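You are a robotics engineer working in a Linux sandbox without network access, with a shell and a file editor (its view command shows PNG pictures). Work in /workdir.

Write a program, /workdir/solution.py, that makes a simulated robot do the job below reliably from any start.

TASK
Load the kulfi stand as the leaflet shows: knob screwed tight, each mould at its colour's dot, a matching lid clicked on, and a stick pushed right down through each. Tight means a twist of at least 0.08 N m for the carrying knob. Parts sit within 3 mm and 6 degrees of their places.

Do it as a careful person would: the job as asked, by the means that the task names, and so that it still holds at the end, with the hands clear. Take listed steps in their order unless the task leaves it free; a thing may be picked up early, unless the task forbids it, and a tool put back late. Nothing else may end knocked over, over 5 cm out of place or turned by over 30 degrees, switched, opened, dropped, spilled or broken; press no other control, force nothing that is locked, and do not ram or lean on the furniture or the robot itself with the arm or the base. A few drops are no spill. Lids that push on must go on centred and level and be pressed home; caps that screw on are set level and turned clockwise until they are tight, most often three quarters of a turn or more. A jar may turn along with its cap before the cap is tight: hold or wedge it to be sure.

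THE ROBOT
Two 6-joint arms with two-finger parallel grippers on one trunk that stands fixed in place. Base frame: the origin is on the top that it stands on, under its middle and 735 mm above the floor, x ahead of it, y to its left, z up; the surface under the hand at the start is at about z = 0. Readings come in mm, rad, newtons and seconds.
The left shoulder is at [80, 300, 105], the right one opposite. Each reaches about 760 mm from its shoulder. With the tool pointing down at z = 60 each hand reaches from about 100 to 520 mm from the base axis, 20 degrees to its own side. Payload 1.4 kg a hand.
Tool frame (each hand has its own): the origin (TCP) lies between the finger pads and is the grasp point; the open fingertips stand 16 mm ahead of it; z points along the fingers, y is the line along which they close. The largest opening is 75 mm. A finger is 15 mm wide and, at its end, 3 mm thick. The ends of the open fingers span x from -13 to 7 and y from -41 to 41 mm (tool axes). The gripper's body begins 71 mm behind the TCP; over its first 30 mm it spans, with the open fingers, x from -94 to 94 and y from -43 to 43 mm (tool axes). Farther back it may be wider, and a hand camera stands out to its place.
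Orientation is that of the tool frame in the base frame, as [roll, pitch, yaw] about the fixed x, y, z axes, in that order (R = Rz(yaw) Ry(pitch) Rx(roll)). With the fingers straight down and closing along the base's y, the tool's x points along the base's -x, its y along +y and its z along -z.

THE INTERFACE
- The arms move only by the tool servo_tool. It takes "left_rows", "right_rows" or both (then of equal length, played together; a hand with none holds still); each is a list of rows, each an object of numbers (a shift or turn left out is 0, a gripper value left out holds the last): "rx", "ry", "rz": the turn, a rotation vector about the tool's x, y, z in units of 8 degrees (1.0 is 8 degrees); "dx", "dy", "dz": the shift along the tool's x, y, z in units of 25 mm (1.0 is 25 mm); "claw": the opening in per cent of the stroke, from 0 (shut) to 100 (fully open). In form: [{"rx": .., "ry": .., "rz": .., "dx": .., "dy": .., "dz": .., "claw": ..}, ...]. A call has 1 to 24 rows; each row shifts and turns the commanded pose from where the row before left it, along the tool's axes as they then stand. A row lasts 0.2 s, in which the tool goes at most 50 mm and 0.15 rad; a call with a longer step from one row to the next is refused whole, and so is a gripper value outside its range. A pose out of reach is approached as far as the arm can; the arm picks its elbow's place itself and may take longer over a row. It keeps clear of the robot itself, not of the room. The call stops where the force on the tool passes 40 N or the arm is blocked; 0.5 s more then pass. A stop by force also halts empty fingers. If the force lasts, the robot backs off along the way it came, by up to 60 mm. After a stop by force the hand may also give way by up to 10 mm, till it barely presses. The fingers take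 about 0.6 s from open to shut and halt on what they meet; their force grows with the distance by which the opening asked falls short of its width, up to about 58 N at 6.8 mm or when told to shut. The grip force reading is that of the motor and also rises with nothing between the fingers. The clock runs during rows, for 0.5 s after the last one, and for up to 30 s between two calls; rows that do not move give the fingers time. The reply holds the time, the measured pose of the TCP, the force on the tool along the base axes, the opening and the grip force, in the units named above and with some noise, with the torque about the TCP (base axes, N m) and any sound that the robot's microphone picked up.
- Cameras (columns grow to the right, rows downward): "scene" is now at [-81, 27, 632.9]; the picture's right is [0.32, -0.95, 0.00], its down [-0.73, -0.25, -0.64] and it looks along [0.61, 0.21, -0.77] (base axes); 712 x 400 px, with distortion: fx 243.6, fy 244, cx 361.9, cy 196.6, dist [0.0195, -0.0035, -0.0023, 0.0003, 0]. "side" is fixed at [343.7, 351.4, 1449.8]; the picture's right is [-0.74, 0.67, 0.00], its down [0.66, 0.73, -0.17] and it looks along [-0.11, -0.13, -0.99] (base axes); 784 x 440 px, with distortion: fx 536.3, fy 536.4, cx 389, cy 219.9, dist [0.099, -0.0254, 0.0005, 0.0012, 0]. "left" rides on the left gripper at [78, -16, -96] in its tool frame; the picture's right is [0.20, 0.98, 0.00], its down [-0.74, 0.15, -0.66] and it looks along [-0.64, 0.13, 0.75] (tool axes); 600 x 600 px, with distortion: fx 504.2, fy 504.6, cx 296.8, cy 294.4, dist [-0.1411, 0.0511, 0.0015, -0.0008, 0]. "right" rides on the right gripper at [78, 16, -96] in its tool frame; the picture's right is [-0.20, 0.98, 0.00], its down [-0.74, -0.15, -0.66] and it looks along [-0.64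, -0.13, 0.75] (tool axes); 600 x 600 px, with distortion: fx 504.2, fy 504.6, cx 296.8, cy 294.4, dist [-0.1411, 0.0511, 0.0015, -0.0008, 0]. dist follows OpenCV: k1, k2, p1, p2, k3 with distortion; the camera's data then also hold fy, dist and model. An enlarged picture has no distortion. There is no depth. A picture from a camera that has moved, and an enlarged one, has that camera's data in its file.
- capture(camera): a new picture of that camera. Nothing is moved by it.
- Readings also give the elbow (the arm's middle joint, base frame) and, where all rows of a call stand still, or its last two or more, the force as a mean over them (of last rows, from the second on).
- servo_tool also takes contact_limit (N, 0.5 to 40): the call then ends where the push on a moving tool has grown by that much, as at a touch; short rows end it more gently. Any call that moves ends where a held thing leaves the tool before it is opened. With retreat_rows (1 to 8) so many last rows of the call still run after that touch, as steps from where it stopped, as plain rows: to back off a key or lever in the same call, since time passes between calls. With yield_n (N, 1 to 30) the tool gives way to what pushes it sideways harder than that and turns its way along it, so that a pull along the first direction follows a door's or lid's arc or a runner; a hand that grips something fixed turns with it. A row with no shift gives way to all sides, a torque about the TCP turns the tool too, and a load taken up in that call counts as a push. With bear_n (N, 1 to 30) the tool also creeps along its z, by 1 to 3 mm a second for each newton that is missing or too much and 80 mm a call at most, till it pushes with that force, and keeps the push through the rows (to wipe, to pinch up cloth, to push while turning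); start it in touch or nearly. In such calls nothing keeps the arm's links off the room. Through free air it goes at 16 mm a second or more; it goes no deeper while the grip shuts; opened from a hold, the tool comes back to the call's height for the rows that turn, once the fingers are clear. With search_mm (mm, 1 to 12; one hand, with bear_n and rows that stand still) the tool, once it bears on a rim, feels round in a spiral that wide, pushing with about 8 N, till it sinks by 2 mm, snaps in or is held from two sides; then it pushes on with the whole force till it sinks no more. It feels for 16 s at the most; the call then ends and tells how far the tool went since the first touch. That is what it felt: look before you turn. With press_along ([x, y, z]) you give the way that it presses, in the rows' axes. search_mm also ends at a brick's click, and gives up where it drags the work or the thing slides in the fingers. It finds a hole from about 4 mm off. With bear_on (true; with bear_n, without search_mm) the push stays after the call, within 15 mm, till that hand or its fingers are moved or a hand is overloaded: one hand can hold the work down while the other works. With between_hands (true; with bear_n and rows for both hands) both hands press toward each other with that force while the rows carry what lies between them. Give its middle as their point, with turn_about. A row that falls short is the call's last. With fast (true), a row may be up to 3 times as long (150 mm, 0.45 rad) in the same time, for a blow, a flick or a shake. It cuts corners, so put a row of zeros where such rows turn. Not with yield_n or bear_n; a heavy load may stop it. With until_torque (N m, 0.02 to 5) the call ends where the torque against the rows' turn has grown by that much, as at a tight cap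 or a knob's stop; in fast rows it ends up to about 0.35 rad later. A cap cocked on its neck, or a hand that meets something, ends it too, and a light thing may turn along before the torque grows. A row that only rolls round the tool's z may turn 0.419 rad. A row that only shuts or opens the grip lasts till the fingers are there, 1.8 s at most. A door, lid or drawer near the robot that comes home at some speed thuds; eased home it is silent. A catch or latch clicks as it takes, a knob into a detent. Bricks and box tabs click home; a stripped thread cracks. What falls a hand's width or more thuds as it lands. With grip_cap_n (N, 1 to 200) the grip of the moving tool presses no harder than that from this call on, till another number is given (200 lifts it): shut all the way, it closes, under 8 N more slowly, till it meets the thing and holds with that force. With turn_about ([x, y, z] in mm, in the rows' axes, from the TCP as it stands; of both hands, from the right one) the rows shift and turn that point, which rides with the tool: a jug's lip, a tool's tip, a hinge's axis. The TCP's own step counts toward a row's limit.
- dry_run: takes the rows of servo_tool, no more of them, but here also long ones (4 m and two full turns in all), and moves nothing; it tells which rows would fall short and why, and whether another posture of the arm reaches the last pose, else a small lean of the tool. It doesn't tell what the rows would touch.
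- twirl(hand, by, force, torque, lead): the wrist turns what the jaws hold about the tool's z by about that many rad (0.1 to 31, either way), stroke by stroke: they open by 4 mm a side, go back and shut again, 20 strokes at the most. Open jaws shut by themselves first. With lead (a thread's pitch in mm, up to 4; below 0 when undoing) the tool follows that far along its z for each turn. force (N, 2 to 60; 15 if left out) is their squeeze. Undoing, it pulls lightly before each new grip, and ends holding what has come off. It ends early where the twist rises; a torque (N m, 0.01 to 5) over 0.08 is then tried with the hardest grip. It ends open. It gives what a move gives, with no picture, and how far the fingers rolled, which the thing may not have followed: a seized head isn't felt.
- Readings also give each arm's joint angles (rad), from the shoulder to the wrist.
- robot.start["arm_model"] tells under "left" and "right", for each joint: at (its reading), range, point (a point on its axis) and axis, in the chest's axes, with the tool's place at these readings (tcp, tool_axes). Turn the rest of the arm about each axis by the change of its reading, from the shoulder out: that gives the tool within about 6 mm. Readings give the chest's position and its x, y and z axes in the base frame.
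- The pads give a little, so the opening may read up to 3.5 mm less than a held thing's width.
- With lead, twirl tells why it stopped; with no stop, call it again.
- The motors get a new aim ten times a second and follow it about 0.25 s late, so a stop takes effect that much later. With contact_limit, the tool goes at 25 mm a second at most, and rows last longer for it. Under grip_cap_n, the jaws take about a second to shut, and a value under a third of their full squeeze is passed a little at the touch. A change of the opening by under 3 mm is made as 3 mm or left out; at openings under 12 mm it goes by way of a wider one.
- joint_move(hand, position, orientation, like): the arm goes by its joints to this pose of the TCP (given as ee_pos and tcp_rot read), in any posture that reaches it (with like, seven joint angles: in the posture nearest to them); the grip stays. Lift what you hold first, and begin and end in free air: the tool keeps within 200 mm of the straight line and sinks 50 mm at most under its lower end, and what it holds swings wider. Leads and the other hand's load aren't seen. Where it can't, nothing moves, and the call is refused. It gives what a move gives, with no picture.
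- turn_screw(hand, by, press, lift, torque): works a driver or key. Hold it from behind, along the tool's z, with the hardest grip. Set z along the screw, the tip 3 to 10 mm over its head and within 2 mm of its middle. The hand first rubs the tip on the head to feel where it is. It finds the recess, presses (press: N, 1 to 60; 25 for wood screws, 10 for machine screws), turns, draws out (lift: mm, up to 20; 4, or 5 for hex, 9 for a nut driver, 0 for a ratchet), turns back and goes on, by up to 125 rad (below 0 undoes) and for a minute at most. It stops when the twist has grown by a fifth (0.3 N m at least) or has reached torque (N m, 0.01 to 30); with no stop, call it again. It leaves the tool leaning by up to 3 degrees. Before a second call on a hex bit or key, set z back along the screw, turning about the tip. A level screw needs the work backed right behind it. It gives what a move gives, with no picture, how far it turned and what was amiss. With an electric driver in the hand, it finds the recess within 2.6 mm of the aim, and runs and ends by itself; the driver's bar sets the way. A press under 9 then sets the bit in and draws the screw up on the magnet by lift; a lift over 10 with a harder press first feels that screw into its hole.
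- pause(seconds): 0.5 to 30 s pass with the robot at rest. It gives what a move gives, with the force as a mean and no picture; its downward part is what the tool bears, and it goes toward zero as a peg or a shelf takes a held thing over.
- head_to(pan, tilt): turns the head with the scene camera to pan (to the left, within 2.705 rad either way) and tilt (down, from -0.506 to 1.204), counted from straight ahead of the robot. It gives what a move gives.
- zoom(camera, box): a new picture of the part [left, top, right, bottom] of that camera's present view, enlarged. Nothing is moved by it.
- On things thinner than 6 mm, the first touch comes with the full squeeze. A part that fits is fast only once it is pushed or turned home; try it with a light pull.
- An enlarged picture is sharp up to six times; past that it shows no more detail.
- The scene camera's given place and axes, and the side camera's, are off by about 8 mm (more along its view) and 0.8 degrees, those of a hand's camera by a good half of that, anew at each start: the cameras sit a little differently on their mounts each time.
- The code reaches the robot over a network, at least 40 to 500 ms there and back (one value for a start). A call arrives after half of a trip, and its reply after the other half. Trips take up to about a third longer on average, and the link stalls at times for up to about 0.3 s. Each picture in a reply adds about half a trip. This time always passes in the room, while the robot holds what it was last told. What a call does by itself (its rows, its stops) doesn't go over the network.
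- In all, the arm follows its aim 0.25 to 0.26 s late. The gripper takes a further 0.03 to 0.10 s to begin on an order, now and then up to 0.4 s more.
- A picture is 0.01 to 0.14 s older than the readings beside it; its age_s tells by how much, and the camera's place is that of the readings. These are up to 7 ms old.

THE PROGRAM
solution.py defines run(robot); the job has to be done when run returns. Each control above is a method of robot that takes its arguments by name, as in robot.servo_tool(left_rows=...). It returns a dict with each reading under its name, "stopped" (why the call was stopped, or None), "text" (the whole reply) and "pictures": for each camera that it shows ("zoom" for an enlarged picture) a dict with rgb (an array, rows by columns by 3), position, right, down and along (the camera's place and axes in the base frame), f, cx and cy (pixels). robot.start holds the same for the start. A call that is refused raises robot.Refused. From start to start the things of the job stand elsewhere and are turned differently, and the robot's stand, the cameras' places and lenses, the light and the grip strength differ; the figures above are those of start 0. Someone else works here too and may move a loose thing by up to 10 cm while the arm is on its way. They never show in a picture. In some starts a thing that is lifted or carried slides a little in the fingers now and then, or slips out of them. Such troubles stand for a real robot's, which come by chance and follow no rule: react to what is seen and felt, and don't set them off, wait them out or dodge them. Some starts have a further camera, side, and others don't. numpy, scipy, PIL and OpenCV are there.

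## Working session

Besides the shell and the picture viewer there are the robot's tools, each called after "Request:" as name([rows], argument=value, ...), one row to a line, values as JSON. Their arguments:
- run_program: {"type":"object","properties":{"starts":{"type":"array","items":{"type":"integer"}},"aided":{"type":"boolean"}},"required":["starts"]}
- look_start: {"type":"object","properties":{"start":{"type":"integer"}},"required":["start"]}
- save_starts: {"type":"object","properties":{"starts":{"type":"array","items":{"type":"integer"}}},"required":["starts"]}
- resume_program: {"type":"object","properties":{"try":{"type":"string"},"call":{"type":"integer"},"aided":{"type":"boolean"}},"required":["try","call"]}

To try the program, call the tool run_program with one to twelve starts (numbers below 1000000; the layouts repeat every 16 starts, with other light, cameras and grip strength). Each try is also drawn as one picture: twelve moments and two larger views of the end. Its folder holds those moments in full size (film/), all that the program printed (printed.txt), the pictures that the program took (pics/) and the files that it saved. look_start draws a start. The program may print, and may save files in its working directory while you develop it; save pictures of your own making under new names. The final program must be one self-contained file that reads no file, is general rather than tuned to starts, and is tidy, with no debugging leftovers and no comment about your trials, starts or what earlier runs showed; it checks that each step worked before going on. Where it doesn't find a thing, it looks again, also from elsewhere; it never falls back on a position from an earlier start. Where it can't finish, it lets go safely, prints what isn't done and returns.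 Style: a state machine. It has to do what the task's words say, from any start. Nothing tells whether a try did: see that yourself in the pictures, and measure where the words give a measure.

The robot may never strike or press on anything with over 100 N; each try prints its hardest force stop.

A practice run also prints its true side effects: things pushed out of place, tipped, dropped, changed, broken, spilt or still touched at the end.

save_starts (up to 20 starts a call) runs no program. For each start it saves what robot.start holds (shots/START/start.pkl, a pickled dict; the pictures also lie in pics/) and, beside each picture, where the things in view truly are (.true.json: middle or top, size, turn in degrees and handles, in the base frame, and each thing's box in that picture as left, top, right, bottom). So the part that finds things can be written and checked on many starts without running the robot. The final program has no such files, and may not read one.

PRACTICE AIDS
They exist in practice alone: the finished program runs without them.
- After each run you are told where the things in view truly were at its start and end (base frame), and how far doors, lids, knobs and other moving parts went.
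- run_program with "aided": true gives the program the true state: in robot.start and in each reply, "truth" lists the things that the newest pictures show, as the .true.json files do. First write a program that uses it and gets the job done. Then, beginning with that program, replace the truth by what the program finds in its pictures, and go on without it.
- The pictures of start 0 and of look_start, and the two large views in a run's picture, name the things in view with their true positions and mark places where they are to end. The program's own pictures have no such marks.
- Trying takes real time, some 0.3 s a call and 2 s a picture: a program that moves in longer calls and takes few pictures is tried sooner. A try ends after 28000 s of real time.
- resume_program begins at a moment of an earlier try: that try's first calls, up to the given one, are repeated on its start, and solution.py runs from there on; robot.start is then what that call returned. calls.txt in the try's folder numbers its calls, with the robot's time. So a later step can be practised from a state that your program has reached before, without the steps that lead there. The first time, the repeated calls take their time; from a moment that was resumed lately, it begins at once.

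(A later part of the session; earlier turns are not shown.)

View /tmp/a.png

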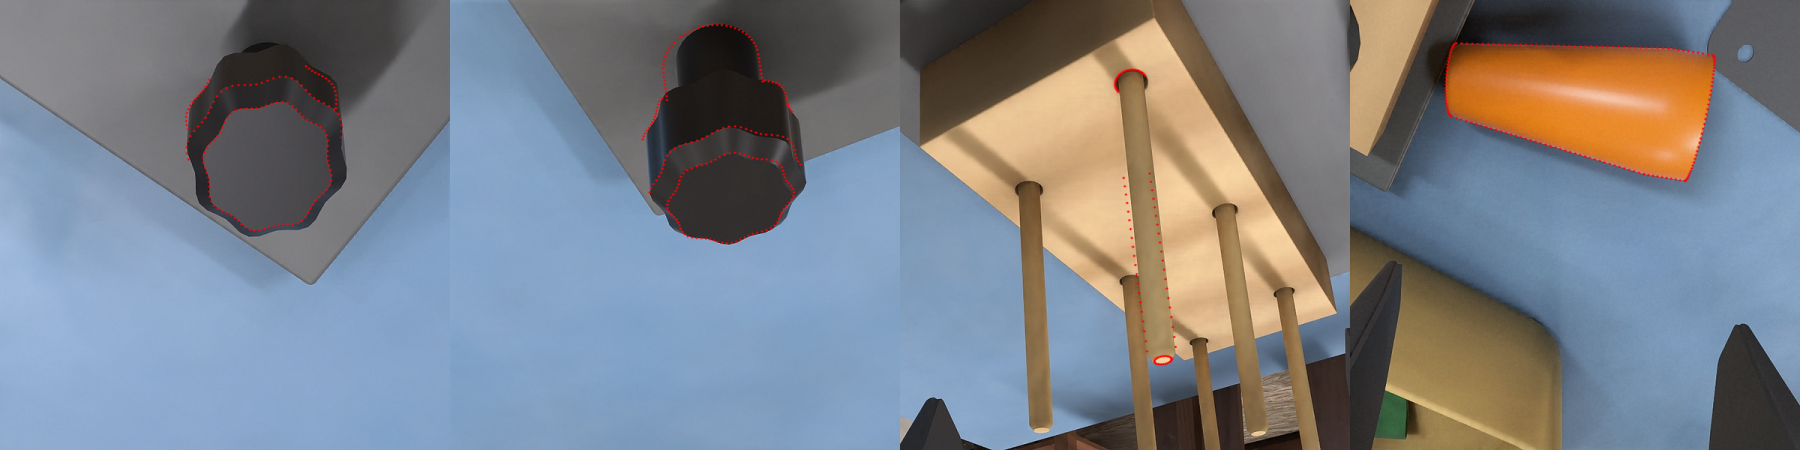

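```bash
cd /workdir; ls dev runs; cat dev/base0.py dev/kin0.py dev/vis0.py dev/mont.py
```

```text
dev:
base0.py
c1.py
g1.pkl
g1.py
g2.pkl
g2.py
g3.py
g4.py
g5.pkl
g5.py
g6.py
g7.py
g8.py
kin0.py
mont.py
vis0.py

runs:
002_start8
003_start2
004_start2
005_start15
005_start2
005_start7
006_start9
import numpy as np, json, time, pickle
from scipy.spatial.transform import Rotation as Rot
def toolR(az,tilt):
    az=np.radians(az);tilt=np.radians(tilt)
    f=np.array([np.cos(az),np.sin(az),0]); u=np.array([0,0,1.])
    z=f*np.sin(tilt)-u*np.cos(tilt); x=-f*np.cos(tilt)-u*np.sin(tilt)
    return np.c_[x,np.cross(z,x),z]
def pose(r,h): return np.array(r[h+'_ee_pos']),Rot.from_euler('xyz',r[h+'_tcp_rot']).as_matrix()
def rows(p0,R0,p1,R1,step=30,claw=None):
    rv=Rot.from_matrix(R0.T@R1).as_rotvec()
    n=max(1,int(np.ceil(max(np.linalg.norm(p1-p0)/step,np.linalg.norm(rv)/0.12))))
    out=[];R=R0.copy()
    for i in range(n):
        d=R.T@(p1-p0)/n/25; w=np.degrees(rv)/n/8
        out.append(dict(dx=d[0],dy=d[1],dz=d[2],rx=w[0],ry=w[1],rz=w[2]))
        if claw is not None: out[-1]['claw']=claw
        R=R@Rot.from_rotvec(rv/n).as_matrix()
    return out
def show(tag,r,h='right'):
    print(tag,'t',r.get('time'),r[h+'_ee_pos'],r[h+'_tcp_rot'],r[h+'_ft_force'],r[h+'_opening'],r[h+'_joint angles'],r['stopped'])
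import numpy as np, pickle
from scipy.spatial.transform import Rotation as Rot
from scipy.optimize import least_squares
def rotm(a,t):
    a=np.asarray(a,float); K=np.array([[0,-a[2],a[1]],[a[2],0,-a[0]],[-a[1],a[0],0]])
    return np.eye(3)+np.sin(t)*K+(1-np.cos(t))*K@K
class Kin:
    def __init__(s,start,hand):
        m=start['arm_model'][hand]; idx=[0,1,3,4,5,6]; c=np.array(start['chest position'])
        s.at=np.array(m['at'])[idx]; s.rng=np.array(m['range'])[idx]
        s.pt=np.array(m['point'])[idx]+c; s.ax=np.array(m['axis'])[idx]; s.ax/=np.linalg.norm(s.ax,axis=1)[:,None]
        s.tcp=np.array(m['tcp'])+c; s.R0=Rot.from_matrix(np.array(m['tool_axes']).T).as_matrix()
    def fk(s,q,full=False):
        R=np.eye(3); t=np.zeros(3); P=[];A=[]
        for i in range(6):
            P.append(R@s.pt[i]+t);A.append(R@s.ax[i])
            Ri=rotm(s.ax[i],q[i]-s.at[i]); t=t+R@(s.pt[i]-Ri@s.pt[i]); R=R@Ri
        if full: return R@s.tcp+t,R@s.R0,np.array(P),np.array(A)
        return R@s.tcp+t,R@s.R0
    def ik(s,p,R,q0=None,m=0.03):
        q=(s.at if q0 is None else q0).copy()
        for it in range(60):
            pp,RR,P,A=s.fk(q,True)
            e=np.r_[p-pp,200*Rot.from_matrix(R@RR.T).as_rotvec()]
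            if np.abs(e).max()<0.02: break
            J=np.vstack([np.cross(A,pp-P).T,200*A.T])
            dq=J.T@np.linalg.solve(J@J.T+25*np.eye(6),e)
            dq*=min(1,0.4/np.abs(dq).max())
            q=np.clip(q+dq,s.rng[:,0]+m,s.rng[:,1]-m)
        return q,np.abs(e).max()
def toolR(az,tilt):
    f=np.array([np.cos(az),np.sin(az),0]); u=np.array([0,0,1.])
    z=f*np.sin(tilt)-u*np.cos(tilt); x=-f*np.cos(tilt)-u*np.sin(tilt)
    return np.c_[x,np.cross(z,x),z]
if __name__=='__main__':
    st=pickle.load(open('../shots/2/start.pkl','rb')); k=Kin(st,'right')
    p,R,P,A=k.fk(np.array([0,0,np.pi/2,np.pi/2,np.pi/2,0]),True); print(np.round(p,1),np.round(R,3),np.round(P,1),np.round(A,3),sep='\n')
    for az in (0,90):
      for tilt in ((0,10,20,30,45) if az==0 else (0,20)):
        print('az',az,'tilt',tilt)
        for z in (20,60,100,140,180,220,260,300):
            ok=[r for r in range(80,720,10) if k.ik(np.array([60+r,-300,z]),toolR(np.radians(az),np.radians(tilt)))[1]<0.1]
            print('  z',z,(ok[0],ok[-1]) if ok else None,end='')
        print()
import numpy as np, cv2, pickle
from scipy.spatial.transform import Rotation as Rot
from scipy.optimize import least_squares
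class View:
    def __init__(s,pic):
        s.rgb=np.asarray(pic['rgb']); s.img=cv2.GaussianBlur(np.sqrt(s.rgb.astype(np.float32)/255)*255,(0,0),0.8)
        s.f=pic['f']; s.c=np.array([pic['cx'],pic['cy']])
        s.R=Rot.from_matrix(np.c_[pic['right'],pic['down'],pic['along']]).as_matrix(); s.t=np.array(pic['position'],float)
        s.R0=s.R.copy(); s.t0=s.t.copy()
    def proj(s,P,R=None,t=None):
        q=(np.asarray(P)-(s.t if t is None else t))@(s.R if R is None else R)
        return q[...,:2]/q[...,2:3]*s.f+s.c
    def ray(s,uv):
        uv=np.asarray(uv,float); d=np.concatenate([(uv-s.c)/s.f,np.ones(uv.shape[:-1]+(1,))],-1)@s.R.T
        return d/np.linalg.norm(d,axis=-1,keepdims=True)
    def onz(s,uv,z):
        d=s.ray(uv); return s.t+d*((z-s.t[2])/d[...,2:3])
    def edges(s,uv,n,rng):
        o=np.arange(-rng-1,rng+1.01,0.5)
        X=(uv[:,None,:]+n[:,None,:]*o[None,:,None]).astype(np.float32)
        prof=cv2.remap(s.img,X[...,0],X[...,1],cv2.INTER_LINEAR,borderMode=cv2.BORDER_REPLICATE)
        g=np.linalg.norm(prof[:,2:]-prof[:,:-2],axis=2); o=o[1:-1]
        pk=(g[:,1:-1]>=g[:,2:])&(g[:,1:-1]>g[:,:-2])
        sc=np.where(pk,np.sqrt(g[:,1:-1])*np.exp(-0.5*(o[1:-1]/rng)**2),0); k=sc.argmax(1)+1; i=np.arange(len(uv))
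        a,b,c=g[i,k-1],g[i,k],g[i,k+1]
        d=o[k]+0.25*(a-c)/np.minimum(a-2*b+c,-1e-6)
        h,w=s.img.shape[:2]
        ok=(sc.max(1)>0)&(uv[:,0]>2)&(uv[:,1]>2)&(uv[:,0]<w-3)&(uv[:,1]<h-3)
        return np.where(ok,d,0),np.where(ok,b,0)
def circ(c,r,n=48,a=None):
    a=np.arange(n)*2*np.pi/n if a is None else a
    return np.asarray(c)+r*np.c_[np.cos(a),np.sin(a),0*a], np.c_[-np.sin(a),np.cos(a),0*a]
def colours(rgb):
    hsv=cv2.cvtColor(cv2.GaussianBlur(rgb,(0,0),1.0),cv2.COLOR_RGB2HSV_FULL).astype(np.float32)
    H=hsv[...,0]*360/256;S=hsv[...,1]/255;V=hsv[...,2]/255
    return {'pink':(H>300)&(H<352)&(S>0.2)&(V>0.15),'orange':(H>12)&(H<40)&(S>0.4)&(V>0.2),'green':(H>85)&(H<150)&(S>0.18)&(V>0.12)}
def solve(fun,x,views_pts,ranges,show=False):
    # fun(x)-> list of (view,R,t,P,T)
    for rng in ranges:
        L=fun(x); tg=[]
        for v,R,t,P,T in L:
            uv=v.proj(P,R,t); d=v.proj(P+T*0.05,R,t)-uv; n=np.c_[d[:,1],-d[:,0]]; n/=np.linalg.norm(n,axis=1)[:,None]
            o,g=v.edges(uv,n,rng); tg.append((uv+n*o[:,None],n,np.clip((g-2)/6,0,1)))
        def res(x): return np.concatenate([((v.proj(P,R,t)-u)*n).sum(1)*w for (v,R,t,P,T),(u,n,w) in zip(fun(x),tg)])
        for it in range(3):
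            r=res(x); J=np.array([(res(x+e*1e-3)-r)/1e-3 for e in np.eye(len(x))]).T
            W=1/(1+(r/max(0.4,rng/4))**2)
            x=x-np.linalg.solve(J.T@(J*W[:,None])+1e-4*np.eye(len(x)),J.T@(W*r))
    r=res(x); w=np.concatenate([t[2] for t in tg])
    return x,np.mean((np.abs(r)<1)&(w>0.5))
def draw(v,Ps,R=None,t=None,s=1):
    im=cv2.resize(v.rgb[...,::-1].copy(),None,fx=s,fy=s)
    for P in Ps:
        for u in v.proj(P,R,t):
            if np.abs(u).max()<5000: cv2.circle(im,(int((u[0]*s+(s-1)/2)*16),int((u[1]*s+(s-1)/2)*16)),14,(0,0,255),-1,cv2.LINE_AA,4)
    return im
import sys,cv2,numpy as np
def mont(fs,out,cols=2,h=None,label=True):
    ims=[cv2.imread(f) if isinstance(f,str) else f for f in fs]
    if h: ims=[cv2.resize(i,(int(i.shape[1]*h/i.shape[0]),h),interpolation=cv2.INTER_AREA) for i in ims]
    W=max(i.shape[1] for i in ims);rows=[]
    for a in range(0,len(ims),cols):
        H=max(i.shape[0] for i in ims[a:a+cols]); row=np.zeros((H,W*cols,3),np.uint8)
        for j,i in enumerate(ims[a:a+cols]):
            row[:i.shape[0],j*W:j*W+i.shape[1]]=i
            if label and isinstance(fs[a+j],str): cv2.putText(row,fs[a+j].split('/')[-1][:-4],(j*W+4,16),0,0.5,(0,255,255),1)
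        rows.append(row)
    cv2.imwrite(out,np.vstack(rows))
if __name__=='__main__':
    mont(sys.argv[3:],'/tmp/a.png',int(sys.argv[1]),int(sys.argv[2]) or None)
```

View /workdir/start0/pics/000_scene.png

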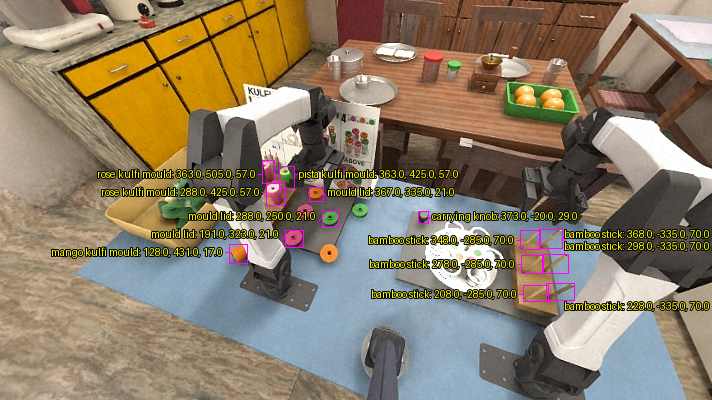

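```bash
cd /workdir; ls runs/006_start9/pics runs/005_start2/pics | head -120; cat runs/006_start9/solution.py | tail -60
```

```text
runs/005_start2/pics:
000_left.json
000_left.png
000_right.json
000_right.png
000_scene.json
000_scene.png
000_side.json
000_side.png
003_zoom.json
003_zoom.png
004_zoom.json
004_zoom.png
007_zoom.json
007_zoom.png
008_zoom.json
008_zoom.png
010_zoom.json
010_zoom.png
011_zoom.json
011_zoom.png
013_zoom.json
013_zoom.png
014_zoom.json
014_zoom.png
017_zoom.json
017_zoom.png
018_zoom.json
018_zoom.png
020_zoom.json
020_zoom.png
021_zoom.json
021_zoom.png
023_zoom.json
023_zoom.png
024_zoom.json
024_zoom.png
027_zoom.json
027_zoom.png
028_zoom.json
028_zoom.png
030_zoom.json
030_zoom.png
031_zoom.json
031_zoom.png
033_zoom.json
033_zoom.png
034_zoom.json
034_zoom.png
037_zoom.json
037_zoom.png
038_zoom.json
038_zoom.png
040_zoom.json
040_zoom.png
041_zoom.json
041_zoom.png
044_zoom.json
044_zoom.png
045_zoom.json
045_zoom.png
051_zoom.json
051_zoom.png
052_zoom.json
052_zoom.png
055_zoom.json
055_zoom.png
056_zoom.json
056_zoom.png
058_zoom.json
058_zoom.png
059_zoom.json
059_zoom.png
062_zoom.json
062_zoom.png
063_zoom.json
063_zoom.png
065_zoom.json
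065_zoom.png
066_zoom.json
066_zoom.png
068_zoom.json
068_zoom.png
069_zoom.json
069_zoom.png
073_zoom.json
073_zoom.png
074_zoom.json
074_zoom.png
077_zoom.json
077_zoom.png
078_zoom.json
078_zoom.png
080_zoom.json
080_zoom.png
081_zoom.json
081_zoom.png
083_zoom.json
083_zoom.png
084_zoom.json
084_zoom.png
087_zoom.json
087_zoom.png
088_zoom.json
088_zoom.png
090_zoom.json
090_zoom.png
091_zoom.json
091_zoom.png
094_zoom.json
094_zoom.png
095_zoom.json
095_zoom.png
099_zoom.json
099_zoom.png
100_zoom.json
100_zoom.png
101_zoom.json
101_zoom.png
102_zoom.json
            dq*=min(1,0.4/np.abs(dq).max())
            q=np.clip(q+dq,s.rng[:,0]+m,s.rng[:,1]-m)
        return q,np.abs(e).max()
def run(robot):
    r=robot.start; log=[]
    K={h:Kin(r,h) for h in ('left','right')}
    def go(h,p,az=0,tilt=0,R=None,claw=None):
        nonlocal r
        R=toolR(az,tilt) if R is None else R; q,e=K[h].ik(np.array(p,float),R)
        if e>0.1: print('skip',h,p,az,tilt); return False
        q0=np.array(r[h+'_joint angles'])[[0,1,3,4,5,6]]
        n=max(1,int(np.ceil(np.abs(q-q0).max()/0.07))); out=[]; pa,Ra=K[h].fk(q0)
        for i in range(1,n+1):
            pb,Rb=K[h].fk(q0+(q-q0)*i/n); out+=rows(pa,Ra,pb,Rb,45,claw); pa,Ra=pb,Rb
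        for a in range(0,len(out),24): r=robot.servo_tool(**{h+'_rows':out[a:a+24]})
        return True
    def at(cam,P,size,tag):
        p=robot.capture(camera=cam)['pictures'][cam]; d=np.array(P)-p['position']; z=d@p['along']
        u=np.array([d@p['right'],d@p['down']])/z*p['f']+[p['cx'],p['cy']]; s=size/z*p['f']/2
        H,W=p['rgb'].shape[:2]; u=np.clip(u,[s,s],[W-s,H-s])
        z=robot.zoom(camera=cam,box=[float(u[0]-s),float(u[1]-s),float(u[0]+s),float(u[1]+s)])
        log.append(dict(hand=cam,tag=tag,pic=z['pictures']['zoom'],read={k:v for k,v in r.items() if k not in('pictures','text','truth')}))
    def over(h,P,az,tilt,back,up):
        return go(h,np.array(P)-back*np.array([np.cos(np.radians(az)),np.sin(np.radians(az)),0])+[0,0,up],az,tilt)
    T=r['truth']
    knob=[t for t in T if 'knob' in t['name']][0]['centre']
    go('right',[330,-297,165],0,5)
    for az,tilt,back,up in((45,10,10,150),(75,10,10,150),(75,35,90,160)):
        if over('right',knob,az,tilt,back,up): at('right',knob,80,'knob')
    go('right',[300,-100,200],45,25)
    go('right',[260,20,200],60,25)

    go('right',[260,20,200],60,25)
    v=np.array([380,0,-420.]); v/=np.linalg.norm(v)
    for name,R in (('x',np.c_[v,np.cross([0,1,0],v),[0,1,0]]),('y',np.c_[np.cross(v,[0,1,0]),v,[0,1,0]]),('y2',np.c_[np.cross(-v,[0,1,0]),-v,[0,1,0]])):
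        if go('right',[280,110,240],R=R): at('scene',[280,0,240],330,'grip'+name)
    go('right',[260,20,200],60,25)
    go('right',[220,-200,200],30,25)
    st=[t for t in T if 'stick' in t['name']][0]['centre']
    for az,tilt,back,up in((0,10,10,95),(-20,30,40,90)):
        if over('right',st,az,tilt,back,up): at('right',np.array(st)+[0,0,20],110,'stick')
    go('right',[200,-400,180],-40,15)
    go('left',[270,297,160],0,5)
    lid=min((t['centre'] for t in T if 'lid' in t['name'] and t['tilt']==0),key=lambda c:c[1])
    go('left',[260,200,140],-30,5)
    for az,tilt,back,up in((-30,0,-10,75),(-60,15,10,50),(-60,30,10,30)):
        if over('left',lid,az,tilt,back,up): at('left',lid,90,'lid')
    go('left',[260,200,160],-30,5)
    m=[t['centre'] for t in T if 'rose' in t['name']]; m=min(m,key=lambda c:c[0]); top=np.array(m)+[0,0,45]
    for az,tilt,back,up in((30,0,-15,62),(30,15,10,50),(30,30,15,40)):
        if over('left',top,az,tilt,back,up): at('left',top-[0,0,10],90,'mould')
    m=[t['centre'] for t in T if 'kulfi' in t['name'] and t['tilt']>0][0]
    for az,tilt,back,up in((60,0,-15,140),(110,0,-15,140),(150,0,0,140)):
        if over('left',m,az,tilt,back,up): at('left',m,150,'lying')
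    go('left',[200,400,160],30,10); go('left',[220,250,160],0,10)
    for p,az,tilt in (([250,60,170],-50,15),([330,0,200],-50,30)):
        go('left',p,az,tilt)
        robot.head_to(pan=0.5,tilt=0.9)
        z=robot.zoom(camera='scene',box=[150,60,560,330]); log.append(dict(hand='scene',tag='sv',pic=z['pictures']['zoom']))
    pickle.dump(dict(start=robot.start,log=log),open('data.pkl','wb'))
```

```bash
cd /workdir; python3 dev/mont.py 4 400 $(ls runs/006_start9/pics/*zoom.png | head -16); cp /tmp/a.png /tmp/b.png; python3 dev/mont.py 4 400 runs/005_start2/pics/{003,007,010,013,017,020,023,027,051,055,058,062,077,080,083,087}_zoom.png
```

```text
(no output)
```

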